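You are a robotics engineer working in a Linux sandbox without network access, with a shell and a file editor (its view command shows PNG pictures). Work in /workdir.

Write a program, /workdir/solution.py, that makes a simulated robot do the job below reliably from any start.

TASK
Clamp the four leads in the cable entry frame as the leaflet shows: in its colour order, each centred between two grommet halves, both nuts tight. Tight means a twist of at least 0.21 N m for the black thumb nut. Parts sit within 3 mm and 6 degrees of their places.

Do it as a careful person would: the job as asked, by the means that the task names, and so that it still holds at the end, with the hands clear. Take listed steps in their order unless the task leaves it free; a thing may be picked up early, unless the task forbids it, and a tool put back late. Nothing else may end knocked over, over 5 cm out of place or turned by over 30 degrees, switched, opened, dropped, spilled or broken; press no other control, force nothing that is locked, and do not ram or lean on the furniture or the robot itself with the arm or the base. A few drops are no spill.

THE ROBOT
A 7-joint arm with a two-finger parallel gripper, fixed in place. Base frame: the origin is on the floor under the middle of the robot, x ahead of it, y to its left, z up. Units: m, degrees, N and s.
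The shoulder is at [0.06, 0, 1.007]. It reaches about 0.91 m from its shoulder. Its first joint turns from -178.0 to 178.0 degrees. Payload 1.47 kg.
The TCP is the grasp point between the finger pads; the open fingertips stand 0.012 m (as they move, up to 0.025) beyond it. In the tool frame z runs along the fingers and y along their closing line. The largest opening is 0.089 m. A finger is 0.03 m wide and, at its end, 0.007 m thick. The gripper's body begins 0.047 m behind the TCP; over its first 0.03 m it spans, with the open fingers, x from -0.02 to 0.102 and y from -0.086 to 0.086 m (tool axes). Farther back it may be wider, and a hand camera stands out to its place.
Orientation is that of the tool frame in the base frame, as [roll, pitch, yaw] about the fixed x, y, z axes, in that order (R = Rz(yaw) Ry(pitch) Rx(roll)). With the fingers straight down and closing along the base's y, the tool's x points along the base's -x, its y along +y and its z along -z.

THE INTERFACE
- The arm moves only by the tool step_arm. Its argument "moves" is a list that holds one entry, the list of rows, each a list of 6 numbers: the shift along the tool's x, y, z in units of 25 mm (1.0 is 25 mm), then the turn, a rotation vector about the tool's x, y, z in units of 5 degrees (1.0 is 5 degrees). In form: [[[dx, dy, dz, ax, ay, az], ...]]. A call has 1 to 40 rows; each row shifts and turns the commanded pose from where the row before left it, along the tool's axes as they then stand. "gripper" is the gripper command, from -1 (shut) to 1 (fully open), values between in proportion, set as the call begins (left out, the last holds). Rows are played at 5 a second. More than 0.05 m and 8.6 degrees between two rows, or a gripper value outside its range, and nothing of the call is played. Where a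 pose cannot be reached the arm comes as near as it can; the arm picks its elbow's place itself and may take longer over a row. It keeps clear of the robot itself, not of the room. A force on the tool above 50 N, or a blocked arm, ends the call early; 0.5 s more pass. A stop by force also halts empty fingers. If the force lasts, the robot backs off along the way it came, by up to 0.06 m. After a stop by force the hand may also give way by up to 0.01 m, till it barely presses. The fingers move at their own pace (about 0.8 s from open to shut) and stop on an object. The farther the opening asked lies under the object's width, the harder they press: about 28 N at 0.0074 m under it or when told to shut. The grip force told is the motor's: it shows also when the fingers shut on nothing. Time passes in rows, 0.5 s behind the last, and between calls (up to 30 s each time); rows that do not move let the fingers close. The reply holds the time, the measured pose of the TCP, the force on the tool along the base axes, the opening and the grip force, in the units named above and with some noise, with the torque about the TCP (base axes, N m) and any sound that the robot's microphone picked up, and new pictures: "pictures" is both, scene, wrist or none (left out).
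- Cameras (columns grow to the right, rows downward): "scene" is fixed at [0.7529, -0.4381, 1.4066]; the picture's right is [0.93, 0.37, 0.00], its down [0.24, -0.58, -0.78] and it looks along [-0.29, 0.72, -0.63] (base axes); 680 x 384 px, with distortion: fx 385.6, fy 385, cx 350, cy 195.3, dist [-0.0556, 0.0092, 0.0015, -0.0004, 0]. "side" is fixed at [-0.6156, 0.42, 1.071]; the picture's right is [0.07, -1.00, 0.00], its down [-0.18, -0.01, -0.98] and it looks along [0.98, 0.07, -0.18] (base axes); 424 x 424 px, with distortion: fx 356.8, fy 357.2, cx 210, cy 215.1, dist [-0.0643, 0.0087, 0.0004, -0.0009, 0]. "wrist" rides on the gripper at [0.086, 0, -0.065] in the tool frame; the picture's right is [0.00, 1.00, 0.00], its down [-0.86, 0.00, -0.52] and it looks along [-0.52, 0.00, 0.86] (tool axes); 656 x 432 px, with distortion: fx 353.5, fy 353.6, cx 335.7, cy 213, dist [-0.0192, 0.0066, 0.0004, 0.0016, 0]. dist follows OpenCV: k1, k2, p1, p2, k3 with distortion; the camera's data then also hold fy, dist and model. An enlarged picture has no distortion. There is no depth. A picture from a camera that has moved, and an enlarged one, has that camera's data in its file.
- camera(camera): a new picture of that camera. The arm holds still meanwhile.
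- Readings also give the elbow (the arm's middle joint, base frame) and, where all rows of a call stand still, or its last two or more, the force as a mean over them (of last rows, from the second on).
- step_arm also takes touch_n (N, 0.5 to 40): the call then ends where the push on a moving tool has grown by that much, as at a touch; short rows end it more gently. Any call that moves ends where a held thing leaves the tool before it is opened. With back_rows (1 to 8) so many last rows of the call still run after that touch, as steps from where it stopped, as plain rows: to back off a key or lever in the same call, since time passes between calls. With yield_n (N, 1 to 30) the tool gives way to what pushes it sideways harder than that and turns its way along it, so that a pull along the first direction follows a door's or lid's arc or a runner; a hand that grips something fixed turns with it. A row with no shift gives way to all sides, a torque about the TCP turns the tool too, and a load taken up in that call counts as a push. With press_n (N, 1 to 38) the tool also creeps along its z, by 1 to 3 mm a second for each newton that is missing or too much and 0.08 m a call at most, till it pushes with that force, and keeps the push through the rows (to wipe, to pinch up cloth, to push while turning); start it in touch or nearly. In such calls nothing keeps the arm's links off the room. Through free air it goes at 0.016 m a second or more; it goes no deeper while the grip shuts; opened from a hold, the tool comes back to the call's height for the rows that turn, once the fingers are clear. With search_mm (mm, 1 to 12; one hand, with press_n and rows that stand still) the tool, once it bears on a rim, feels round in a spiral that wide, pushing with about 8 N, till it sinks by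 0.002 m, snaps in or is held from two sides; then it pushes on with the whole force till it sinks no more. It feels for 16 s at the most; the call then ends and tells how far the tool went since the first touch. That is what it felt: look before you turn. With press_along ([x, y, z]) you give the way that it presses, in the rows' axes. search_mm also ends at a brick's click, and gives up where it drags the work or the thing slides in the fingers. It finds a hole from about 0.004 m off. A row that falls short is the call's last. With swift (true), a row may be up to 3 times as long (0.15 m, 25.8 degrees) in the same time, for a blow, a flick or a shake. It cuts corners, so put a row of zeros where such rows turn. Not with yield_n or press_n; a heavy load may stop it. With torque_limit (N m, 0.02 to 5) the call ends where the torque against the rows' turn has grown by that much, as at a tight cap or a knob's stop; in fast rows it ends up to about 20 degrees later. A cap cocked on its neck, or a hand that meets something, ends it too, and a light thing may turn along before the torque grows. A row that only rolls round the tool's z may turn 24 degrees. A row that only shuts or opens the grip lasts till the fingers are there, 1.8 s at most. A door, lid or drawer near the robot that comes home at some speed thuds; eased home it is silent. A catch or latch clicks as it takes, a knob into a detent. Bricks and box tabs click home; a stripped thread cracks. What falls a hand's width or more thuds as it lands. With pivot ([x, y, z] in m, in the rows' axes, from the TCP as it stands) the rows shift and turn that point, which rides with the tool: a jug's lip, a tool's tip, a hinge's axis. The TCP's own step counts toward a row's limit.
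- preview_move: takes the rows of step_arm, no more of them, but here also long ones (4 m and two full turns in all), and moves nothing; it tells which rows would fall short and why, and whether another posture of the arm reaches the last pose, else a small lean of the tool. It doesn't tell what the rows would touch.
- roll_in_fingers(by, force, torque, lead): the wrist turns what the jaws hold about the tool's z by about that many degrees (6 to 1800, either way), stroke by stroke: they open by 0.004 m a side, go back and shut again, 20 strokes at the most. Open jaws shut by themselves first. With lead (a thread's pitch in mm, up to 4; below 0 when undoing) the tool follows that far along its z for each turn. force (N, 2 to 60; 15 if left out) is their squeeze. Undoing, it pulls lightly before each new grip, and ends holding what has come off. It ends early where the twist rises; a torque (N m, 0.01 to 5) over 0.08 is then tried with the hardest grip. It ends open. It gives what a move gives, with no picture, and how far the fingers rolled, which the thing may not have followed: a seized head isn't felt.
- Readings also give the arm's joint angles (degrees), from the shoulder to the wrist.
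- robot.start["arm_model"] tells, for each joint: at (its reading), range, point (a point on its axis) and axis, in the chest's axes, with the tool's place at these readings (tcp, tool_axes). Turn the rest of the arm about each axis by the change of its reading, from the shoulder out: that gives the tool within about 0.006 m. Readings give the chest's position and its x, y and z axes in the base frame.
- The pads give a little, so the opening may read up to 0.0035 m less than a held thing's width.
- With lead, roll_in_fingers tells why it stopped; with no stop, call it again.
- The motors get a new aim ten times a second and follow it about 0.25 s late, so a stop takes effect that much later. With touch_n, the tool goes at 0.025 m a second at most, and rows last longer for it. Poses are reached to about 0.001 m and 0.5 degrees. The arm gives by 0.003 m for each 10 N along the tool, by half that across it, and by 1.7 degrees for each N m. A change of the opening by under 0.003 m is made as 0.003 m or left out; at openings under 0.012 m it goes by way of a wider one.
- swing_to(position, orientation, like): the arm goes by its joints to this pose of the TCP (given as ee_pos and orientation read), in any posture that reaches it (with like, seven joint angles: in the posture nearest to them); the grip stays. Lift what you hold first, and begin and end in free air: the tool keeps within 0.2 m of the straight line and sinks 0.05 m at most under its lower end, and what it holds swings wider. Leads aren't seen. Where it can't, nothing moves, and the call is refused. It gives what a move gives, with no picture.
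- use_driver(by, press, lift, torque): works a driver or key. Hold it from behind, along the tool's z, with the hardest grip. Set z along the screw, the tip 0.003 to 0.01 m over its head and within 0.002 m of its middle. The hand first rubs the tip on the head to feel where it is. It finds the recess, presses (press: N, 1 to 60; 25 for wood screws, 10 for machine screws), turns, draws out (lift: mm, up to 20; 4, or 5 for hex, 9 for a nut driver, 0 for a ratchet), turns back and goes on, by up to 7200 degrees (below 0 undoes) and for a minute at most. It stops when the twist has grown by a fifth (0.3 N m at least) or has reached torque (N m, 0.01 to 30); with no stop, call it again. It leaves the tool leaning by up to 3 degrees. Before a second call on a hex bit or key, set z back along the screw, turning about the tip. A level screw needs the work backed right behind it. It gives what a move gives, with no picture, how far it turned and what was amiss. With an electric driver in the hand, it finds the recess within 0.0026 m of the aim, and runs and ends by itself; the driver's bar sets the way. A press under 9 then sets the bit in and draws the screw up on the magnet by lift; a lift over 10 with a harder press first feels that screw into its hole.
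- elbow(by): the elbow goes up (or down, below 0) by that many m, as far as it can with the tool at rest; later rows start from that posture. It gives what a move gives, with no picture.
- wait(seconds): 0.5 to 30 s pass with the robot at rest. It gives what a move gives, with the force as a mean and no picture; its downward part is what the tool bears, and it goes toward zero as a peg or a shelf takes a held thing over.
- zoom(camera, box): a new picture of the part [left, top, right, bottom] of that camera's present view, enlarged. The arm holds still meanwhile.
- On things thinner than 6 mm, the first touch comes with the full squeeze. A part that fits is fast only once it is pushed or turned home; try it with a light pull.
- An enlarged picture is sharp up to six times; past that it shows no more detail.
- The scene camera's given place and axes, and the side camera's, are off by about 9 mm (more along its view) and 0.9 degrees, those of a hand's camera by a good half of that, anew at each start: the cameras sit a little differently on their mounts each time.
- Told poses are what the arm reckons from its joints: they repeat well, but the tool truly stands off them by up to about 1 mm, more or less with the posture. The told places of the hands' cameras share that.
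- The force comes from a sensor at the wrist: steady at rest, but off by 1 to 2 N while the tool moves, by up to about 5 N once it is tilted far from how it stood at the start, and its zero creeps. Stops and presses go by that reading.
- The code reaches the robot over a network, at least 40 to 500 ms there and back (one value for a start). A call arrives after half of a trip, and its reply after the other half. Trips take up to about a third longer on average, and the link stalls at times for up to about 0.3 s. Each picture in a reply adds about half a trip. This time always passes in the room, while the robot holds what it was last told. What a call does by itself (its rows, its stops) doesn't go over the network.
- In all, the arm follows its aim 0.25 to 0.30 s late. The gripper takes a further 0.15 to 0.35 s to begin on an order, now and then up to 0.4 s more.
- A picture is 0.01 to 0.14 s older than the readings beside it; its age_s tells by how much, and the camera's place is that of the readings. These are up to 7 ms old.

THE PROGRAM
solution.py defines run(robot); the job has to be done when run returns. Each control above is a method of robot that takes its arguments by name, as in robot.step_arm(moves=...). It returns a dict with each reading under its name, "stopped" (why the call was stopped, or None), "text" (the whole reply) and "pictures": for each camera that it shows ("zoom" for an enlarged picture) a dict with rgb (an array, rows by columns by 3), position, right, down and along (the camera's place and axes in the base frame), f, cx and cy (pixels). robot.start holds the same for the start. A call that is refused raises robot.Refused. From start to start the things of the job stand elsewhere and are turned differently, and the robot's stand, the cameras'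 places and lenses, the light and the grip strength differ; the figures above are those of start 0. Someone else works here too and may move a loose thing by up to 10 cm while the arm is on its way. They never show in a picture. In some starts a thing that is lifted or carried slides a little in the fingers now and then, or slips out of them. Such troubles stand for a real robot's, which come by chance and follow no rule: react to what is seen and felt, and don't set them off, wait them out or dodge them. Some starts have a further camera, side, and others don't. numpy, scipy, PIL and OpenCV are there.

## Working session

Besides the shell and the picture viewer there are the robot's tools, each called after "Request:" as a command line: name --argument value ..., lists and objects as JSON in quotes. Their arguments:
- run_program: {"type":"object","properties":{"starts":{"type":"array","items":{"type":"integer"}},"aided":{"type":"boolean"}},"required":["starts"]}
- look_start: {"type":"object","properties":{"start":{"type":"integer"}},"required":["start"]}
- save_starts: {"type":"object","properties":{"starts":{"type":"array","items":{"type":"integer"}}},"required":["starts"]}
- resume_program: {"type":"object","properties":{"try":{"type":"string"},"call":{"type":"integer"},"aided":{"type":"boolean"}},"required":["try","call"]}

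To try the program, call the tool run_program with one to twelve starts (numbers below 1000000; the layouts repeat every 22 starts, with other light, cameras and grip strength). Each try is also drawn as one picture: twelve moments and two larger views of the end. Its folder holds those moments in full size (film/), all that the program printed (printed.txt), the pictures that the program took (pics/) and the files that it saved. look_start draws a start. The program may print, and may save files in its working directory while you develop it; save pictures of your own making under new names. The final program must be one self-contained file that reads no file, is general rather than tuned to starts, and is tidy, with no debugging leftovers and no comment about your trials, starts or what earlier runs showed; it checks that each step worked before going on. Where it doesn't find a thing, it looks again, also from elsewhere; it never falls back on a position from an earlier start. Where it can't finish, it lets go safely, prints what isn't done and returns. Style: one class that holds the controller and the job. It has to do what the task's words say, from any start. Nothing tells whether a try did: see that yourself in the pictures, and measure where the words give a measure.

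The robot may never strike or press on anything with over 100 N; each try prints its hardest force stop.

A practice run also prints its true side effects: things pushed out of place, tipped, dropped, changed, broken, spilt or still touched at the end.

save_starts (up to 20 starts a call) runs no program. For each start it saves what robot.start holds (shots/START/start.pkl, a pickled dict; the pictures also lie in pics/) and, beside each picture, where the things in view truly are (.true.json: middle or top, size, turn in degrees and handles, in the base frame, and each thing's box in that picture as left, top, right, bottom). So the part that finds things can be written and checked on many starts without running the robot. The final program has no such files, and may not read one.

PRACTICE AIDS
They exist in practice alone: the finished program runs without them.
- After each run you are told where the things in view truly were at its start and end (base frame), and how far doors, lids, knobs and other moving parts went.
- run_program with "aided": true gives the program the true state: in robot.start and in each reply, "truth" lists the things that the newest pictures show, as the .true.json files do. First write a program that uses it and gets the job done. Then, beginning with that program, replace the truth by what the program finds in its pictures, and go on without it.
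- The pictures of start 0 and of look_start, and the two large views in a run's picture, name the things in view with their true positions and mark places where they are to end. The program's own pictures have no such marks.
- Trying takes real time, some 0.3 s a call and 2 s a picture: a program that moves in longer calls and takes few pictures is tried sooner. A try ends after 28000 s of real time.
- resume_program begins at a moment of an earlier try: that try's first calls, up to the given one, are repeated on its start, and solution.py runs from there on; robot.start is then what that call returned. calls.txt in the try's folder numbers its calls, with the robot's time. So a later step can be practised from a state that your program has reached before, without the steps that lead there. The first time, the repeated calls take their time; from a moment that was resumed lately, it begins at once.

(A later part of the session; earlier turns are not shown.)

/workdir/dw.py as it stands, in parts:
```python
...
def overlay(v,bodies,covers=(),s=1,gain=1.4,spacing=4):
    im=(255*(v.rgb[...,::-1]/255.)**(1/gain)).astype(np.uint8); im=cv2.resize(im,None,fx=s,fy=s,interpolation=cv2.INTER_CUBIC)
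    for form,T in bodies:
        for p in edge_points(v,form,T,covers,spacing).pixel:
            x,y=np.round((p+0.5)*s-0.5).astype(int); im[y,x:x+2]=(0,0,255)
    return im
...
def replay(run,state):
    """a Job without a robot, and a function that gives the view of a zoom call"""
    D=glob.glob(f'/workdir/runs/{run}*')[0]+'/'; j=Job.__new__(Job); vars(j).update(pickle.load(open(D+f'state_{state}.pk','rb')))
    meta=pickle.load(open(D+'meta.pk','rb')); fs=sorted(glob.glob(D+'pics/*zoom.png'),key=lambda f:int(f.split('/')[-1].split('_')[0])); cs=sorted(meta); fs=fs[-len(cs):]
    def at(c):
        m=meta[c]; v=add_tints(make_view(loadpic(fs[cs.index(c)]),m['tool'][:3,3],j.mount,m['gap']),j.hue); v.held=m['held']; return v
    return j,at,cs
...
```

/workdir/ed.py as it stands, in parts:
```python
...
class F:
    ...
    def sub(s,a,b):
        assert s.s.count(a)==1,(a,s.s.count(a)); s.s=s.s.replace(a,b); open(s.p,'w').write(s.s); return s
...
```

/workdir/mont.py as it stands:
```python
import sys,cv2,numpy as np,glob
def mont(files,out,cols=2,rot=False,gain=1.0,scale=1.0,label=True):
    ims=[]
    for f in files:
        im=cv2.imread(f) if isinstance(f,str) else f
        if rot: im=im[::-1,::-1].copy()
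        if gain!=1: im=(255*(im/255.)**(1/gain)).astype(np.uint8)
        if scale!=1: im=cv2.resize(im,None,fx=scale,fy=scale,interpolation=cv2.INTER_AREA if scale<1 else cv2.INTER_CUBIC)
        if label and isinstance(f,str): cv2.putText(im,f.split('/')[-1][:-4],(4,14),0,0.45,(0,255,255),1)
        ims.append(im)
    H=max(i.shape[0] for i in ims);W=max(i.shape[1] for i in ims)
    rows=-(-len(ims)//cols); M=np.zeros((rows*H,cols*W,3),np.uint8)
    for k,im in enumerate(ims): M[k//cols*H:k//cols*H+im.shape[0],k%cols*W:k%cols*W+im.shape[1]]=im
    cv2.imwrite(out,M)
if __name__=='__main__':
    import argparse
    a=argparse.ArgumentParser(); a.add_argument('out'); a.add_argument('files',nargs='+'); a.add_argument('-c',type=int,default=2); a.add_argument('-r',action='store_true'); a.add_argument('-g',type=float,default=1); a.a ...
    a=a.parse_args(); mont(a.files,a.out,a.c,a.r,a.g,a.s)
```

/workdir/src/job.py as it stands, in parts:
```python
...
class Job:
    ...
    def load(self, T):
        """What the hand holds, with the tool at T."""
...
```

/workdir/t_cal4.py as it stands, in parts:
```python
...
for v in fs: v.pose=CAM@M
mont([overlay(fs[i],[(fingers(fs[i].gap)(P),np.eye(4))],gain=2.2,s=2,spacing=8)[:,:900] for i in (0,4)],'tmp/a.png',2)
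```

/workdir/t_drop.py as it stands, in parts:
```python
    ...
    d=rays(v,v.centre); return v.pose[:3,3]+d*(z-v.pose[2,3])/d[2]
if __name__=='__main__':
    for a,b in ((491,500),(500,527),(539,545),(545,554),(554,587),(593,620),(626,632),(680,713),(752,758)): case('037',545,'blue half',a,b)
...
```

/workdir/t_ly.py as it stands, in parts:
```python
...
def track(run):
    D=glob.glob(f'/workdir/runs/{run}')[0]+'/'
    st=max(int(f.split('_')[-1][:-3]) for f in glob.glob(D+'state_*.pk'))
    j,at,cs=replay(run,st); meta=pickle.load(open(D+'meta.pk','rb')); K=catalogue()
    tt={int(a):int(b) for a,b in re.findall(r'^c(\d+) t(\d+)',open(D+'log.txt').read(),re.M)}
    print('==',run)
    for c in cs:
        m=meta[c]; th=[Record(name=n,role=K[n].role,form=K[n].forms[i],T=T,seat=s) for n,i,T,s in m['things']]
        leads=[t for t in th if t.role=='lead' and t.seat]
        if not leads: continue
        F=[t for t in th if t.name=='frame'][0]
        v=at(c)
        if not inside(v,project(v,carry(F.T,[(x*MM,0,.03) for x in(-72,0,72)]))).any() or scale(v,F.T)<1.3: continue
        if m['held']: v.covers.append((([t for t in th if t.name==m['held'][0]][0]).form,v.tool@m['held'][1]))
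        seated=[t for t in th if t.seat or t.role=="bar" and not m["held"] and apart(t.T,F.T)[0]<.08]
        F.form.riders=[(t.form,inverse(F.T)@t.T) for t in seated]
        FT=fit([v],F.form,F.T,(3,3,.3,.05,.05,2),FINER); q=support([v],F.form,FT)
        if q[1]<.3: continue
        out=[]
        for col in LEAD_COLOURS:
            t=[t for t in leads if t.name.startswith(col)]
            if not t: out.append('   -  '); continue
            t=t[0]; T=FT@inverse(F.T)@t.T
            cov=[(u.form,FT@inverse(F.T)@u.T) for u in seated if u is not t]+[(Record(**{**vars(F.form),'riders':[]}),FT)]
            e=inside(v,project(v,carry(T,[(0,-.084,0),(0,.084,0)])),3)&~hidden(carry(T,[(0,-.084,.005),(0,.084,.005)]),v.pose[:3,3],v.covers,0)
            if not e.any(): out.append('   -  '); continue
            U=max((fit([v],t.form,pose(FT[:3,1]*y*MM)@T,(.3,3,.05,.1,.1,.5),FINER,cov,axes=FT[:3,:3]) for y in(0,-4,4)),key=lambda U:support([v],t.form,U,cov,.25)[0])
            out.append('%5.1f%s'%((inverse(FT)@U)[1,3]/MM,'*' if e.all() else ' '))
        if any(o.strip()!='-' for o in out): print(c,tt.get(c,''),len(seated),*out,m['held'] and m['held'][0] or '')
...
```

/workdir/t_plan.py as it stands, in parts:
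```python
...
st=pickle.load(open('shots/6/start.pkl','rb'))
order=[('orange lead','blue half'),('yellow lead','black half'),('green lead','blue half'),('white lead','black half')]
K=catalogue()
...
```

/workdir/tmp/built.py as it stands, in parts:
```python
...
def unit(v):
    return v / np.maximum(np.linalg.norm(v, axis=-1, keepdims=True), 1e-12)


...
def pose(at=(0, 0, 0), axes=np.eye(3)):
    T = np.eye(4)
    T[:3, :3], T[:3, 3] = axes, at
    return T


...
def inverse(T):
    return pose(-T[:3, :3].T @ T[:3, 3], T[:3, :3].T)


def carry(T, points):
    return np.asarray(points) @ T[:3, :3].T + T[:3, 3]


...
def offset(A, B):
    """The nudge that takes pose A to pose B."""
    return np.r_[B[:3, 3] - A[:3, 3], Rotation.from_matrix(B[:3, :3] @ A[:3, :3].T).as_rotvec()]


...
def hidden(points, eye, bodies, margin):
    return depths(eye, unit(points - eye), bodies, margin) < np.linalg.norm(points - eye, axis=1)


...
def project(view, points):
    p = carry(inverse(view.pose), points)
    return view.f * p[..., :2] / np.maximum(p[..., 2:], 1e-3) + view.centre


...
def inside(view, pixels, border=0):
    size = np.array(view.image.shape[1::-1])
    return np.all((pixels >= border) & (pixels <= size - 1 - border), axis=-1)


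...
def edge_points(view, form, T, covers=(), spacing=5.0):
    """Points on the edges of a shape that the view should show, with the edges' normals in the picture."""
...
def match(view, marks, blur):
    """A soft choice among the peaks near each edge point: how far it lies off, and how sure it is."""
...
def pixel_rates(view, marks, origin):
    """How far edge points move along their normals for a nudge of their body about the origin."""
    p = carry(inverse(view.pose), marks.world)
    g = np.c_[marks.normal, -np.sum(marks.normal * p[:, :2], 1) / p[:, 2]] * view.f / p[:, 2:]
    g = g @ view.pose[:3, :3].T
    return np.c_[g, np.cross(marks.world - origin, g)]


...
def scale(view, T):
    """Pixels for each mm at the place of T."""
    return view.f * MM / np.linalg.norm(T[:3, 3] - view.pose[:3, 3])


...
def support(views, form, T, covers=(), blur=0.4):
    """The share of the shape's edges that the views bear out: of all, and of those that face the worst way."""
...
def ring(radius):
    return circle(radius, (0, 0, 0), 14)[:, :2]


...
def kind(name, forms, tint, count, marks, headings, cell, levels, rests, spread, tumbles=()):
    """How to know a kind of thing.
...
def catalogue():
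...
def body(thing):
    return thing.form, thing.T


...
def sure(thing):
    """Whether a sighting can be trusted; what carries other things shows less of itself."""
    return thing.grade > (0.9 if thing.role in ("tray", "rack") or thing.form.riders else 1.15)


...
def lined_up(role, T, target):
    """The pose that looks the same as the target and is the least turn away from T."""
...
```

```bash
cd /workdir && awk '/== 043_start95/{p=1} /== 043_start98/{p=0} p' tmp/o1 | sed -n 8,42p; grep -E "plan (blue|black)|release|STOP|   at|SEAT" runs/043_start95/log.txt | awk '{c=substr($1,2)+0; if(c>=340&&c<=560)print}' | cut -c1-110
```

```text
377 619 6   0.4    0.8     -      -   
397 652 7  -0.7    0.9   -1.0     -   white lead
400 658 7    -     0.3     -      -   white lead
409 672 7    -     0.2   -1.1     -   
413  7    -      -    -0.6*    -   
416 682 7    -     1.3   -0.7*    -   
421  7    -     0.2   -1.4     -   
429 704 7  -0.6    0.6   -1.2     -   white lead
432 709 7    -     0.1     -      -   white lead
439 719 7    -     0.3   -1.0     -   
443  7    -      -    -0.6*    -   
446 730 7    -     1.3   -0.8*    -   
465 759 8   0.9*   1.2*    -      -   blue half
468 764 8   0.9*    -      -      -   blue half
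497 810 9   0.9*   1.3*  -0.6*    -   black half
500 815 9   0.5*   1.3*    -      -   black half
514 838 9  -0.1*    -      -      -   
534 871 10   0.7*   1.3*  -0.6*   1.1* blue half
537 875 10    -     1.3*  -0.6*    -   blue half
546 890 10    -     1.9*    -      -   
566 927 11    -     0.9*  -1.9*   1.2* black half
569 932 11    -      -    -2.2*   1.3* black half
580 948 11    -      -    -1.9*   1.2* black half
598 976 11    -      -    -2.3*   1.1* black half
617 1005 11    -      -    -2.4*   1.3* black half
631 1028 11    -      -    -2.8*    -   
641  11    -     1.3*    -      -   
644 1048 11    -     0.9     -      -   
663 1084 12   2.0    1.8*  -1.8*   1.1* bar
666 1088 12    -     1.8   -1.9*   1.0* bar
676 1106 13    -     0.9*  -2.1*   1.1* 
683 1114 13   0.8*   1.4*  -1.9*   1.2* 
688  13   0.7*   1.1*  -2.1*    -   
696 1142 12   2.3    2.0*  -1.7*   1.2* bar
699 1145 12   1.8    1.7   -1.8*   1.0* bar
c346 t566 SEAT 5 yellow lead -0.40 1.29 -0.62 0.02 0.00 0.02
c373 t614 release at [23.7  0.  37.8] F [-0.1 -0.1  0.1] M [ 10. -24.  28.]
c377 t619 SEAT 6 green lead 0.21 -0.29 -0.78 -0.15 0.00 -0.03
c405 t667 STOP step_arm stopped in row 5: touch
c405 t667    at [72.1 -0.  39.8] F [0.4 0.3 1.6] M [-33.   7.   5.]
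c405 t667 release at [72.1 -0.  39.8] F [0.4 0.3 1.6] M [-33.   7.   5.]
c435 t715 release at [72.4 -0.2 39.5] F [0.4 0.3 2.5] M [-62.  39.  -5.]
c446 t730 SEAT 7 white lead 0.06 1.18 -0.83 -0.10 -0.00 0.05
c452 t737 plan blue half 0.0s lean 0/0 extra 12 cost 12 pinch 0 at [0. 0. 0.]
c473 t774 release at [-72.   -0.1  46.2] F [0.1 0.4 0.7] M [-44.  26.  20.]
c477 t779 SEAT 8 blue half 0.63 0.13 -0.15 -0.13 -0.26 -0.11
c484 t786 plan black half 0.1s lean 0/0 extra 12 cost 2 pinch 0 at [0. 0. 2.]
c505 t824 STOP step_arm stopped in row 6: touch
c505 t824    at [-23.3  -0.4  62.9] F [-0.6 -0.2  0.8] M [78. 12. 10.]
c510 t833 release at [-23.8   0.2  45.9] F [-0.   0.4  2.1] M [-26.  12.  21.]
c514 t838 SEAT 9 black half 0.50 0.05 -0.40 0.01 0.22 -0.14
c521 t846 plan blue half 0.1s lean 0/0 extra 12 cost 12 pinch 0 at [0. 0. 0.]
c542 t886 release at [24.2  0.1 46.6] F [-0.2  0.3  1.1] M [-21. -11.  10.]
c546 t890 SEAT 10 blue half -0.17 0.01 -0.69 0.07 0.04 0.10
c553 t901 plan black half 0.1s lean 0/0 extra 12 cost 8 pinch 0 at [0. 0. 2.]
```

```bash
cd /workdir && cat > t_a.py <<'E'
from dw import *
j,at,cs=replay('043_start96',1188); meta=pickle.load(open('runs/043_start96/meta.pk','rb')); K=catalogue()
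v=at(597)
th=[Record(name=n,role=K[n].role,form=K[n].forms[i],T=T,seat=s) for n,i,T,s in meta[597]['things']]
F=[t for t in th if t.name=='frame'][0]; F.form.riders=[(t.form,inverse(F.T)@t.T) for t in th if t.seat or t.role=='bar']
FT=fit([v],F.form,F.T,(3,3,.3,.05,.05,2),FINER)
rows=[]
for n in ('orange lead','yellow lead'):
    t=[t for t in th if t.name==n][0]; T=FT@inverse(F.T)@t.T
    cov=[(u.form,u.T) for u in th if u.role in('half','bar')]
    T=fit([v],t.form,T,(1,3,.05,.1,.1,1),FINER,cov,axes=FT[:3,:3])
    s=7; im=overlay(v,[(t.form,T)],cov,s=s,gain=1.8,spacing=1.5); raw=overlay(v,[],s=s,gain=1.8)
    for e in (-1,1):
        c=(project(v,carry(T,[0,e*.064,0]))*s).astype(int)
        for I in (raw,im): rows.append(np.pad(I,((500,500),(500,500),(0,0)))[c[1]+500-230:c[1]+500+230,c[0]+500-480:c[0]+500+480])
cv2.imwrite('tmp/a.png',cv2.resize(np.vstack([np.hstack(rows[i:i+2]) for i in (0,2,4,6)]),None,fx=.8,fy=.8,interpolation=cv2.INTER_AREA))
E
./py t_a.py
```

```text
(no output)
```

View /workdir/tmp/a.png

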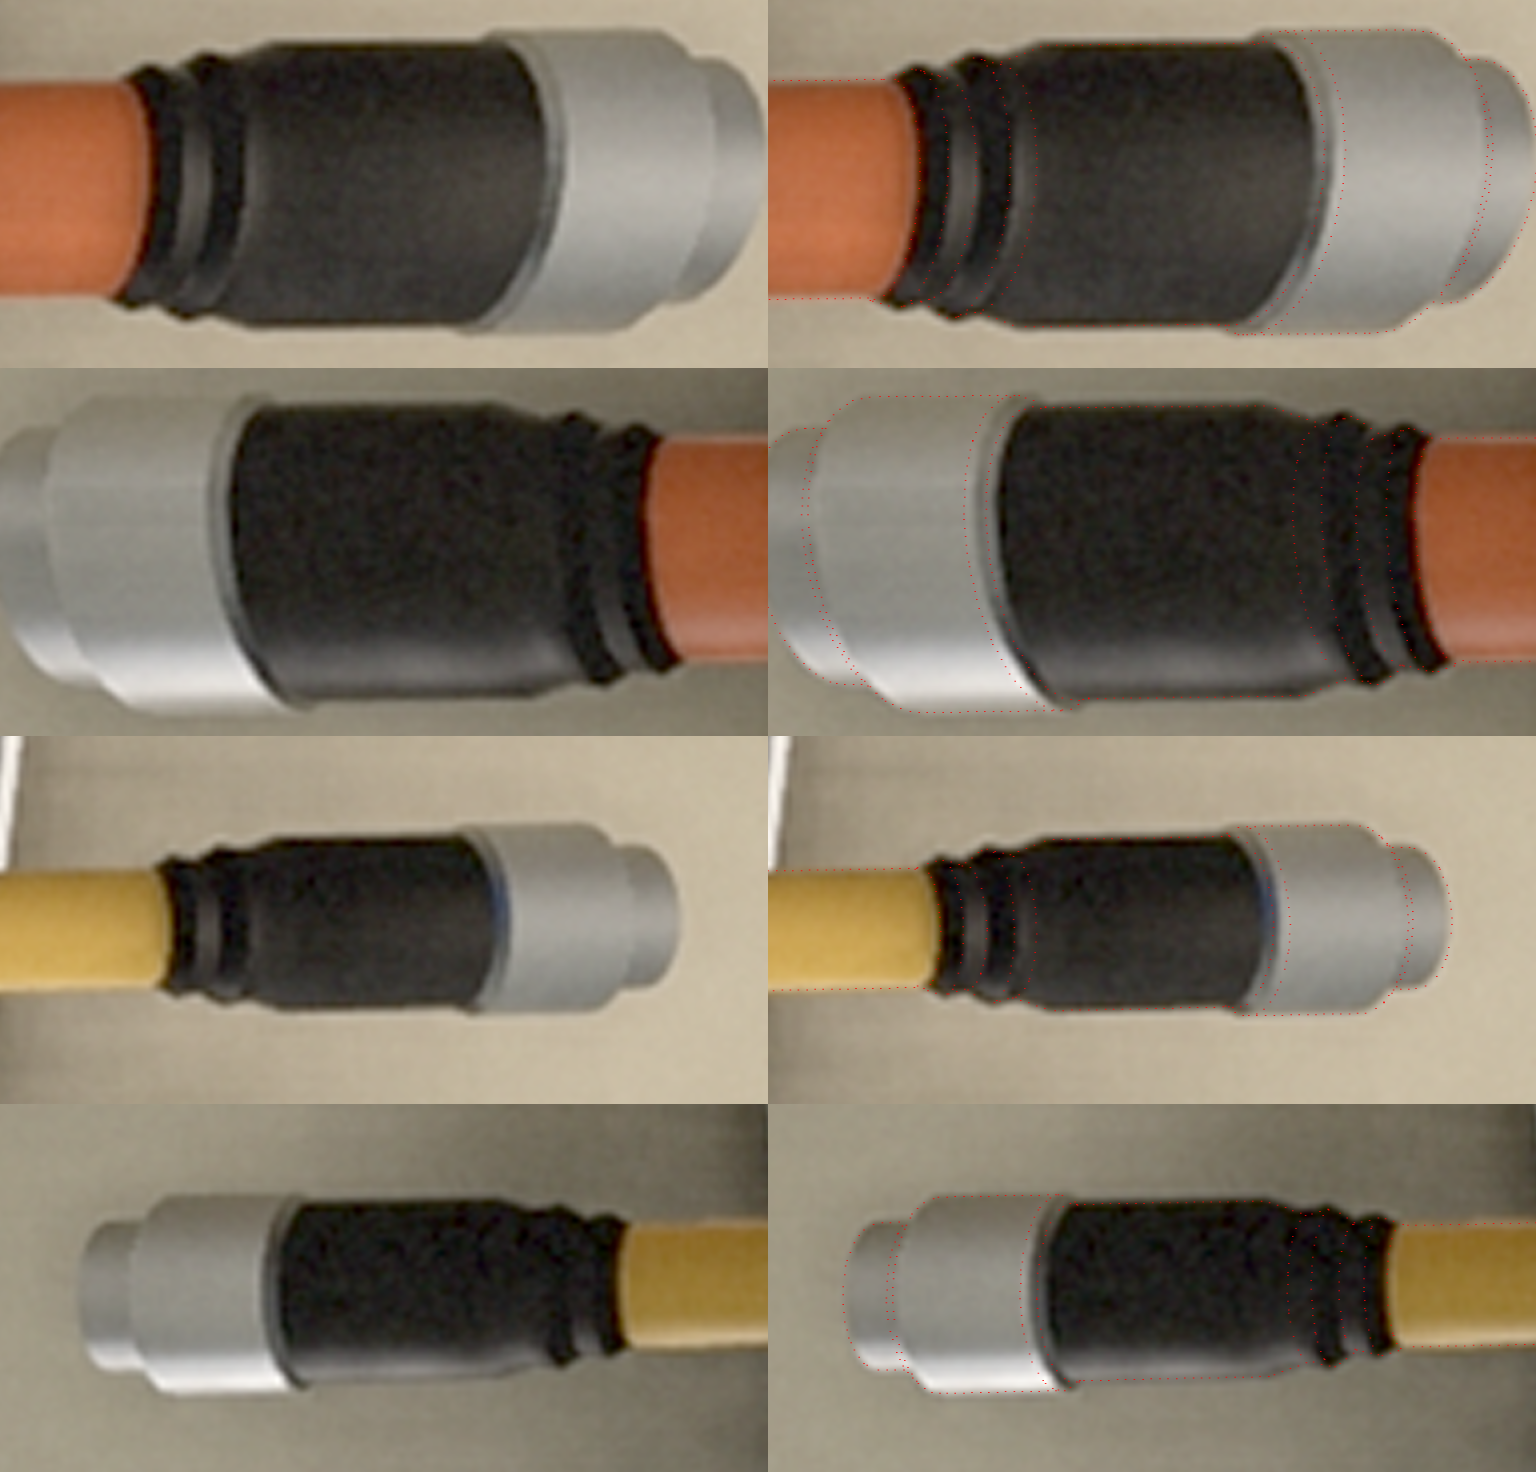

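```bash
cd /workdir && cat > t_mc.py <<'E'
"""collect views of seated parts with a well fitted frame"""
from dw import *
out=[]
for run in sys.argv[2:]:
    D=glob.glob(f'/workdir/runs/{run}')[0]+'/'
    st=max(int(f.split('_')[-1][:-3]) for f in glob.glob(D+'state_*.pk'))
    j,at,cs=replay(run,st); meta=pickle.load(open(D+'meta.pk','rb')); K=catalogue()
    for c in cs:
        m=meta[c]; th=[Record(name=n,role=K[n].role,form=K[n].forms[i],T=T,seat=s,i=i) for n,i,T,s in m['things']]
        if not any(t.role=='lead' and t.seat for t in th): continue
        F=[t for t in th if t.name=='frame'][0]; v=at(c)
        if not inside(v,project(v,carry(F.T,[(x*MM,0,.03) for x in(-72,0,72)]))).any() or scale(v,F.T)<1.3: continue
        if m['held']: v.covers.append((([t for t in th if t.name==m['held'][0]][0]).form,v.tool@m['held'][1]))
        seated=[t for t in th if t.seat or not m['held'] and t.role in PARTS and np.linalg.norm((inverse(F.T)@t.T)[1,3])<.003 and abs((inverse(F.T)@t.T)[0,3])<.11]
        F.form.riders=[(t.form,inverse(F.T)@t.T) for t in seated]
        FT=fit([v],F.form,F.T,(3,3,1,.05,.05,2),FINER); q=support([v],F.form,FT)
        if q[1]<.5: continue
        out.append(dict(run=run,c=c,st=st,F=FT,held=m['held'],parts=[(t.name,t.i,inverse(F.T)@t.T) for t in seated]))
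pickle.dump(out,open(sys.argv[1],'wb')); print(len(out))
E
(./py t_mc.py tmp/mc1.pk 043_start89 043_start91 043_start93 043_start100 & ./py t_mc.py tmp/mc2.pk 043_start102 043_start103 043_start105 043_start109; wait)
cat > t_mc2.py <<'E'
from dw import *
K=catalogue(); R={}
def data(step=1):
    for d in (pickle.load(open('tmp/mc1.pk','rb'))+pickle.load(open('tmp/mc2.pk','rb')))[::step]:
        if d['run'] not in R: R[d['run']]=replay(d['run'],d['st'])
        j,at,cs=R[d['run']]; v=at(d['c'])
        if d['held']: v.covers.append((K[d['held'][0]].forms[int(d['held'][0] in('yellow lead','white lead'))],v.tool@d['held'][1]))
        parts=[Record(name=n,role=K[n].role,form=K[n].forms[i],T=d['F']@T,i=i) for n,i,T in d['parts']]
        yield d,v,parts
if __name__=='__main__':
    acc={}; zs=[]
    for d,v,parts in data(2):
        F=d['F']
        for t in parts:
            if t.role!='lead': continue
            cov=[body(u) for u in parts if u is not t]+[(K['frame'].forms[0],F)]
            P=carry(t.T,[(0,-.084,0.005),(0,.084,0.005)])
            if not (inside(v,project(v,P),3)&~hidden(P,v.pose[:3,3],v.covers,0)).all(): continue
            T=t.T.copy(); T[2,3]=F[2,3]+float(sys.argv[1])*MM
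            T=fit([v],t.form,T,(1,3,.02,.05,.05,1),FINER,cov,axes=F[:3,:3])
            m=edge_points(v,t.form,T,cov,2.); s=scale(v,T); gap,sure=match(v,m,max(1,.4*s)); p=carry(inverse(T),m.world)
            g=pixel_rates(v,m,T[:3,3])[:,:3]@T[:3,:3]*MM
            ax=g[:,1]*np.sign(p[:,1]); rad=np.sum(g*unit(p*[1,0,1]),1); ring=np.abs(ax)>.5*np.linalg.norm(g,axis=1)
            for k in range(len(p)):
                y=abs(p[k,1])/MM; key=(t.i,'ring',round(y,1)) if ring[k] else (t.i,'side',[0,44,55,70.5,82][np.searchsorted([44,55,70.5,82],y)])
                acc.setdefault(key,[]).append((gap[k]/(ax[k] if ring[k] else rad[k]),sure[k]))
    for k in sorted(acc):
        a=np.array(acc[k]); a=a[np.abs(a[:,0])<2]
        if len(a)>150: print(k,len(a),'d %.2f sure %.2f'%(np.average(a[:,0],weights=a[:,1]+1e-9),a[:,1].mean()))
E
./py t_mc2.py 37
```

```text
216
265
(0, 'ring', np.float64(44.0)) 3709 d -0.03 sure 0.76
(0, 'ring', np.float64(45.7)) 3870 d 0.29 sure 0.38
(0, 'ring', np.float64(47.8)) 3794 d 0.19 sure 0.54
(0, 'ring', np.float64(49.6)) 4655 d 0.26 sure 0.51
(0, 'ring', np.float64(51.6)) 4419 d -0.11 sure 0.33
(0, 'ring', np.float64(70.5)) 6197 d -0.16 sure 0.68
(0, 'ring', np.float64(71.5)) 6488 d -0.56 sure 0.39
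(0, 'ring', np.float64(81.2)) 6868 d -0.13 sure 0.60
(0, 'ring', np.float64(82.0)) 6035 d -0.31 sure 0.48
(0, 'ring', np.float64(86.0)) 5951 d -0.03 sure 0.70
(0, 'side', 0) 11286 d -0.09 sure 0.73
(0, 'side', 44) 5878 d 0.25 sure 0.69
(0, 'side', 55) 8668 d 0.18 sure 0.75
(0, 'side', 70.5) 7365 d -0.03 sure 0.65
(0, 'side', 82) 1930 d 0.01 sure 0.66
(1, 'ring', np.float64(44.0)) 2389 d 0.01 sure 0.75
(1, 'ring', np.float64(45.7)) 2499 d 0.25 sure 0.33
(1, 'ring', np.float64(47.8)) 2402 d 0.17 sure 0.53
(1, 'ring', np.float64(49.6)) 3101 d 0.24 sure 0.50
(1, 'ring', np.float64(51.6)) 2948 d -0.11 sure 0.33
(1, 'ring', np.float64(70.5)) 4265 d -0.15 sure 0.67
(1, 'ring', np.float64(71.5)) 4589 d -0.55 sure 0.40
(1, 'ring', np.float64(81.2)) 4837 d -0.11 sure 0.60
(1, 'ring', np.float64(82.0)) 4141 d -0.29 sure 0.48
(1, 'ring', np.float64(86.0)) 3793 d -0.03 sure 0.69
(1, 'side', 0) 10514 d 0.03 sure 0.74
(1, 'side', 44) 5133 d 0.28 sure 0.68
(1, 'side', 55) 8207 d 0.21 sure 0.73
(1, 'side', 70.5) 6764 d -0.02 sure 0.67
(1, 'side', 82) 1801 d 0.00 sure 0.67
```

```bash
cd /workdir && cp -r src tmp/src_v4 && python3 - <<'E'
from ed import F
F('models').sub('''([(0.15, 44), (0.7, 45.7), (0.1, 48)], [(0.2, 47.8), (1.5, 49.6), (1, 51.6)],
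                        [(0.9, 51.4), (2.2, 55), (2.2, 71)], [(2.3, 70.5), (3, 71.5), (3, 81.2), (2.3, 82)],
                        [(1, 81), (1, 86)])''','''([(0.1, 44), (1.1, 46), (0.2, 48.2)], [(0.3, 48), (1.9, 50), (1.1, 52.2)],
                        [(1.2, 52), (2.5, 55), (2.5, 70.3)], [(2.55, 70.1), (3, 70.6), (3, 81.4), (2.4, 81.8)],
                        [(1, 81), (1, 86)])''')
E
cat ed.py; ./py t_mc2.py 37 | sed 's/np.float64//'
```

```text
"""dev: small edit helpers"""
class F:
    def __init__(s,n): s.p=f'/workdir/src/{n}.py' if '.' not in n else '/workdir/'+n; s.s=open(s.p).read()
    def sub(s,a,b):
        assert s.s.count(a)==1,(a,s.s.count(a)); s.s=s.s.replace(a,b); open(s.p,'w').write(s.s); return s
    def rep(s,a,b,new):
        i=s.s.index(a); k=s.s.index(b,i+1) if b else len(s.s); s.s=s.s[:i]+new+s.s[k:]; open(s.p,'w').write(s.s); return s
(0, 'ring', (44.0)) 3674 d -0.02 sure 0.76
(0, 'ring', (46.0)) 4094 d 0.03 sure 0.47
(0, 'ring', (50.0)) 4915 d -0.01 sure 0.58
(0, 'ring', (52.0)) 4577 d -0.15 sure 0.29
(0, 'ring', (55.0)) 5487 d 0.12 sure 0.19
(0, 'ring', (70.1)) 6345 d -0.01 sure 0.71
(0, 'ring', (70.6)) 6678 d -0.11 sure 0.59
(0, 'ring', (81.4)) 6904 d -0.22 sure 0.56
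(0, 'ring', (81.8)) 4682 d -0.27 sure 0.52
(0, 'ring', (86.0)) 5943 d -0.04 sure 0.70
(0, 'side', 0) 11296 d -0.09 sure 0.74
(0, 'side', 44) 6123 d 0.02 sure 0.73
(0, 'side', 55) 8772 d -0.06 sure 0.76
(0, 'side', 70.5) 7752 d -0.07 sure 0.64
(0, 'side', 82) 1931 d 0.02 sure 0.66
(1, 'ring', (44.0)) 2367 d 0.02 sure 0.76
(1, 'ring', (46.0)) 2739 d 0.10 sure 0.39
(1, 'ring', (50.0)) 3347 d 0.01 sure 0.58
(1, 'ring', (52.0)) 3020 d -0.16 sure 0.30
(1, 'ring', (55.0)) 3874 d 0.12 sure 0.19
(1, 'ring', (70.1)) 4426 d 0.01 sure 0.70
(1, 'ring', (70.6)) 4780 d -0.12 sure 0.60
(1, 'ring', (81.4)) 4785 d -0.22 sure 0.57
(1, 'ring', (81.8)) 3283 d -0.27 sure 0.50
(1, 'ring', (86.0)) 3799 d -0.04 sure 0.69
(1, 'side', 0) 10525 d 0.04 sure 0.74
(1, 'side', 44) 5373 d 0.05 sure 0.73
(1, 'side', 55) 8354 d -0.05 sure 0.76
(1, 'side', 70.5) 7122 d -0.07 sure 0.66
(1, 'side', 82) 1838 d 0.01 sure 0.67
```

```bash
cd /workdir && python3 - <<'E'
from ed import F
F('models').sub('(3, 81.4), (2.4, 81.8)]','(3, 81.1), (2.3, 81.5)]').sub('(2.5, 55), (2.5, 70.3)]','(2.45, 55), (2.45, 70.3)]').sub('(2.55, 70.1), (3, 70.6)','(2.5, 70.1), (3, 70.5)')
E
cat > t_mc3.py <<'E'
from t_mc2 import *
acc={}
for d,v,parts in data(3):
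    F=d['F']
    for t in parts:
        cov=[body(u) for u in parts if u is not t]+[(K['frame'].forms[0],F)]
        if t.role=='half' and t.T[2,2]>0: continue
        if support([v],t.form,t.T,cov)[0]<.3 or inside(v,project(v,carry(t.T,t.form.corners))).mean()<.6: continue
        T=fit([v],t.form,t.T,t.kind.spread,(1.5,1,.7,.5,.4,.3,.3,.2),cov,axes=F[:3,:3])
        e=offset(lined_up(t.role,T,t.T),T); e=np.r_[F[:3,:3].T@e[:3]/MM,np.degrees(F[:3,:3].T@e[3:])]
        key=(t.name if t.role=='half' else t.role,t.i,len(parts)>12 if t.role!='bar' else len(parts)==17)
        acc.setdefault(key,[]).append(np.r_[e,support([v],t.form,t.T,cov)[0],support([v],t.form,T,cov)[0]])
for k in sorted(acc):
    a=np.array(acc[k]); print(k,len(a),np.median(a,0).round(2),'sd',(1.48*np.median(abs(a-np.median(a,0)),0)).round(2))
E
./py t_mc3.py
```

```text
Traceback (most recent call last):
  File "/workdir/t_mc3.py", line 9, in <module>
    T=fit([v],t.form,t.T,t.kind.spread,(1.5,1,.7,.5,.4,.3,.3,.2),cov,axes=F[:3,:3])
                         ^^^^^^
AttributeError: 'types.SimpleNamespace' object has no attribute 'kind'
```

```bash
cd /workdir && sed -i 's/t.kind.spread/K[t.name].spread/' t_mc3.py && ./py t_mc3.py
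```

```text
('bar', 0, False) 10 [-0.57  0.45  1.77  0.29  0.36  0.09  0.6   0.72] sd [0.7  0.32 1.22 3.65 0.67 0.19 0.07 0.01]
('bar', 0, True) 4 [ 0.69  0.31 -0.11 -1.01  0.96 -0.18  0.63  0.71] sd [0.22 0.45 0.73 0.33 1.09 0.19 0.03 0.02]
('black half', 0, False) 31 [ 0.1   0.01  0.06  0.49 -0.26  0.01  0.58  0.65] sd [0.91 0.46 1.07 1.01 1.61 0.63 0.07 0.03]
('black half', 0, True) 74 [-0.31  0.07  0.03  1.47  0.74 -0.    0.49  0.59] sd [0.96 0.71 1.61 4.09 1.76 0.95 0.15 0.1 ]
('blue half', 0, False) 41 [ 0.07 -0.01  0.41  0.03  0.    0.07  0.63  0.69] sd [0.88 0.46 0.81 0.84 1.21 0.66 0.06 0.03]
('blue half', 0, True) 75 [-0.    0.13  0.09  0.6  -0.12  0.05  0.58  0.64] sd [0.87 0.57 1.17 1.51 1.38 0.52 0.07 0.04]
('lead', 0, False) 87 [ 0.15  0.01 -0.64 -0.03  0.    0.07  0.55  0.65] sd [0.25 0.62 0.28 0.21 0.   0.24 0.08 0.03]
('lead', 0, True) 63 [ 0.04  0.21 -0.57  0.07 -0.    0.08  0.57  0.65] sd [0.52 0.71 0.5  0.46 0.   0.31 0.06 0.02]
('lead', 1, False) 90 [-0.09 -0.38 -0.48 -0.06  0.    0.03  0.54  0.66] sd [0.21 0.93 0.3  0.32 0.   0.33 0.09 0.03]
('lead', 1, True) 48 [-0.14  0.03 -0.47  0.01  0.   -0.02  0.56  0.65] sd [0.61 0.99 0.82 0.84 0.   0.38 0.06 0.02]
('nut', 0, True) 39 [-0.05 -0.13  0.65  0.45  0.21  0.    0.69  0.71] sd [0.29 0.56 0.7  0.77 1.06 0.   0.04 0.02]
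('washer', 0, True) 35 [ 0.    0.    0.03  0.08 -0.09 -0.    0.62  0.66] sd [0.39 0.22 0.69 1.23 1.09 0.   0.05 0.04]
```

```bash
cd /workdir && grep -h -E "refit [12] bar|SEAT 12" runs/043_*/log.txt | awk '/SEAT/||/z6[0-9]/' | cut -c1-100 | head -70; for d in runs/043_*; do echo $d $(grep -B8 -E "refit 1 bar" $d/log.txt | grep release | awk '{print}' | sed -E 's/.*release at//; s/ +/ /g' | tr '\n' ';'); done
```

```text
c528 t794 refit 1 bar r50 a61 z63.0 t5 g1.42 d -0.63 0.18 0.99 -3.12 3.51 0.22
c535 t803 refit 2 bar r50 a61 z62.8 t0 g1.65 d 0.65 -0.46 -0.21 3.02 -3.23 0.03
c535 t803 SEAT 12 bar 0.86 0.05 0.84 -0.28 0.07 0.21
c771 t1467 refit 2 bar r50 a61 z62.2 t0 g1.64 d 0.48 -0.24 0.10 -0.30 0.18 0.28
c529 t908 refit 1 bar r44 a-5 z63.0 t1 g1.31 d 1.01 0.25 0.57 0.66 -0.67 0.29
c529 t908 SEAT 12 bar -0.39 0.43 0.98 0.44 0.82 0.09
c799 t1692 refit 2 bar r44 a-5 z64.6 t1 g1.53 d 0.80 0.00 2.59 0.42 0.64 0.15
c512 t844 refit 1 bar r53 a40 z62.9 t0 g1.32 d -0.24 0.09 0.82 0.06 0.26 -0.31
c512 t844 SEAT 12 bar -0.12 -0.18 0.81 -0.27 0.13 -0.26
c733 t1516 refit 2 bar r53 a40 z62.6 t1 g1.64 d -0.25 -0.30 0.29 0.11 -0.83 -0.26
c593 t914 refit 1 bar r45 a-14 z64.0 t1 g1.66 d 0.08 -0.04 1.97 0.42 0.71 0.07
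c593 t914 SEAT 12 bar -0.09 -0.25 1.86 -0.81 0.28 0.26
c707 t1076 refit 1 bar r46 a54 z64.0 t6 g1.57 d 0.43 0.56 1.91 -3.56 -4.54 0.01
c714 t1084 refit 2 bar r46 a54 z63.5 t2 g1.63 d 0.41 0.87 -0.56 2.46 2.73 -0.02
c714 t1084 SEAT 12 bar 1.42 0.31 1.54 -2.12 -0.02 -0.02
c932 t1729 refit 2 bar r46 a54 z64.3 t1 g1.34 d 1.12 2.11 2.75 -0.32 -0.67 0.06
c515 t747 refit 1 bar r54 a38 z63.0 t4 g1.58 d -0.23 0.63 1.04 0.54 -4.29 -0.17
c522 t754 refit 2 bar r54 a38 z63.3 t1 g1.62 d 0.05 -0.13 0.37 -0.39 3.78 0.13
c522 t754 SEAT 12 bar -0.03 0.35 1.54 0.46 0.20 0.32
c806 t1472 refit 2 bar r54 a38 z62.7 t1 g1.63 d 0.21 0.14 0.48 -0.02 -0.78 0.30
c692 t1093 refit 1 bar r42 a-9 z63.9 t2 g1.67 d -0.08 -0.15 1.96 -0.05 -2.26 -0.25
c692 t1093 SEAT 12 bar -0.12 0.43 1.83 -2.20 -0.12 -0.13
c1155 t2266 refit 2 bar r42 a-9 z64.0 t1 g1.62 d -0.46 -0.27 1.80 0.48 0.88 -0.03
c577 t815 refit 2 bar r54 a55 z62.2 t0 g1.55 d 0.43 0.03 0.35 -0.12 -0.06 0.04
c577 t815 SEAT 12 bar 0.52 -0.65 0.13 -0.16 -0.13 -0.21
c963 t1644 refit 2 bar r54 a55 z62.0 t2 g1.58 d -0.22 -0.56 -0.15 -1.07 1.74 -0.06
c676 t1106 refit 1 bar r41 a7 z64.5 t10 g1.56 d 0.96 -0.29 2.11 -9.43 -3.61 -0.09
c683 t1114 refit 2 bar r41 a7 z64.7 t2 g1.31 d -0.51 0.16 0.14 7.94 3.05 0.21
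c707 t1160 refit 1 bar r41 a7 z63.4 t2 g1.55 d 0.76 0.39 0.72 -1.07 -1.03 -0.22
c707 t1160 SEAT 12 bar 0.17 0.12 0.79 -1.37 -0.71 -0.21
c1331 t2515 refit 2 bar r41 a7 z64.5 t2 g1.36 d 1.65 0.80 3.38 -1.85 -0.76 -0.07
c597 t985 refit 1 bar r40 a-6 z63.6 t6 g1.58 d 0.21 -0.04 1.35 -6.12 0.29 0.41
c604 t993 refit 2 bar r40 a-6 z64.5 t2 g1.59 d 1.72 0.38 0.89 4.39 -0.52 0.01
c630 t1035 refit 1 bar r40 a-6 z63.9 t8 g1.56 d 0.74 -0.12 1.91 -7.92 0.24 0.26
c637 t1043 refit 2 bar r40 a-6 z63.8 t1 g1.60 d -0.37 0.12 -0.07 7.57 -0.58 -0.05
c662 t1083 refit 1 bar r40 a-6 z64.6 t10 g1.58 d 0.13 -0.56 2.44 -10.14 0.20 -0.26
c515 t736 refit 1 bar r49 a54 z65.4 t3 g1.47 d 0.60 0.37 3.10 -2.15 -2.51 -0.26
c522 t744 refit 2 bar r49 a55 z66.9 t4 g1.34 d -4.01 -3.06 1.51 0.06 -0.46 0.07
c548 t781 refit 1 bar r49 a54 z64.1 t1 g1.51 d 0.54 0.69 2.04 1.14 -0.13 0.07
c555 t789 !refit 2 bar r49 a54 z65.1 t1 g1.20 d -0.09 0.51 0.99 -1.76 -1.18 0.02
c581 t827 refit 1 bar r49 a54 z66.0 t4 g1.47 d 0.90 0.70 3.66 -2.59 -2.43 -0.08
runs/043_start100 [-0. -0.3 62.7] F [-0.4 -0.1 0.4] M [10. 38. 12.];
runs/043_start102 [-0. 0.5 63.2] F [-0.2 0.1 0.5] M [ 7. 21. -1.];
runs/043_start103 [-0.1 0.1 63.6] F [-0.3 -0.1 0.7] M [ 7. -10. 2.];
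runs/043_start104
runs/043_start105 [ 0.1 0. 63.5] F [-0.1 0.3 0.5] M [-45. -83. 18.];
runs/043_start109 [ 0.5 -0.1 63.9] F [-0.2 -0.1 1.9] M [ 33. 197. -3.];
runs/043_start89 [-0.1 -0.2 62.6] F [-0.1 0.1 0.4] M [-11. -11. -3.];
runs/043_start91 [-0.5 0.5 63.5] F [-0.4 -1.6 1.5] M [ 130. -191. -74.];
runs/043_start93
runs/043_start95 [ 0.8 -0.2 63.8] F [ 0.2 -0.1 1.6] M [ 47. 113. -2.]; [ 0.9 -0. 64.2] F [-0.3 -0.8 0. ] M [141. -40. -31.];
runs/043_start96 [-0.4 -0. 63.4] F [0.1 0. 3.1] M [ 1. -283. 10.]; [-0.7 -0.2 64.1] F [-0.5 -0.2 1.3] M [ 16. -222. -15.]; [-0.2 0.1 63.9] F [-0.2 -0.3 2.3] M [ -21. -219. -32.];
runs/043_start98 [-0.4 -0. 63.6] F [ 0.1 -0.7 0.2] M [ 41. -61. -50.]; [-0.7 -0. 64.6] F [0.5 0.1 2.4] M [ 15. -10. 17.]; [-0.2 -0.3 63.6] F [ 0.2 -0.2 0.6] M [ 44. -63. -3.];
```

```bash
cd /workdir && cat > t_mc4.py <<'E'
from t_mc2 import *
acc={}; n=0
for d,v,parts in data(1):
    F=d['F']
    for t in parts:
        if t.role!='bar': continue
        cov=[body(u) for u in parts if u is not t]+[(K['frame'].forms[0],F)]
        T=t.T.copy(); T=F@pose((0,0,.062))
        T=fit([v],t.form,T,(1,1,.02,.05,.05,.3),FINER,cov,axes=F[:3,:3])
        m=edge_points(v,t.form,T,cov,2.); s=scale(v,T); gap,sure=match(v,m,max(1,.45*s)); p=carry(inverse(T),m.world)/MM
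        g=pixel_rates(v,m,T[:3,3])[:,:3]@T[:3,:3]*MM; eye=carry(inverse(T),v.pose[:3,3])/MM
        for k in range(len(p)):
            x,y,z=np.abs(p[k]).round(1); z=round(p[k,2],1)
            if y>=14.5: key=('long',y,z,'near' if np.sign(p[k,1])*eye[1]>15 else 'far'); r=g[k,1]*np.sign(p[k,1])
            elif x>=111.5: key=('end',x,z,'near' if np.sign(p[k,0])*eye[0]>112 else 'far'); r=g[k,0]*np.sign(p[k,0])
            else: key=('hole',0,z,''); r=g[k]@unit(p[k]*[1,1,0]-[101*np.sign(p[k,0]),0,0])
            if abs(r)>.4*np.linalg.norm(g[k]): acc.setdefault(key,[]).append((gap[k]/r,sure[k]))
        if len(parts)>=13 and s>2.3 and n<4 and d['run'] in('043_start102','043_start105'):
            cv2.imwrite(f'tmp/b{n}.png',overlay(v,[(t.form,T)],cov,s=3,gain=1.3,spacing=6)); n+=1
for k in sorted(acc):
    a=np.array(acc[k]); a=a[np.abs(a[:,0])<2]
    if len(a)>150: print(k,len(a),'d %.2f sure %.2f'%(np.average(a[:,0],weights=a[:,1]+1e-9),a[:,1].mean()))
E
./py t_mc4.py | sed 's/np.float64//g'
```

```text
('end', (111.5), (6.0), 'far') 2504 d 0.11 sure 0.73
('end', (111.5), (6.0), 'near') 4266 d 0.13 sure 0.67
('end', (112.0), (-5.5), 'near') 5754 d 0.02 sure 0.66
('end', (112.0), (5.5), 'far') 2649 d -0.11 sure 0.73
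('end', (112.0), (5.5), 'near') 4707 d -0.20 sure 0.58
('hole', 0, (6.0), '') 1024 d -0.00 sure 0.75
('long', (14.5), (6.0), 'far') 40007 d 0.21 sure 0.71
('long', (14.5), (6.0), 'near') 32580 d 0.25 sure 0.65
('long', (15.0), (-5.5), 'near') 32356 d 0.05 sure 0.76
('long', (15.0), (5.5), 'far') 40201 d -0.02 sure 0.76
('long', (15.0), (5.5), 'near') 32643 d -0.14 sure 0.71
```

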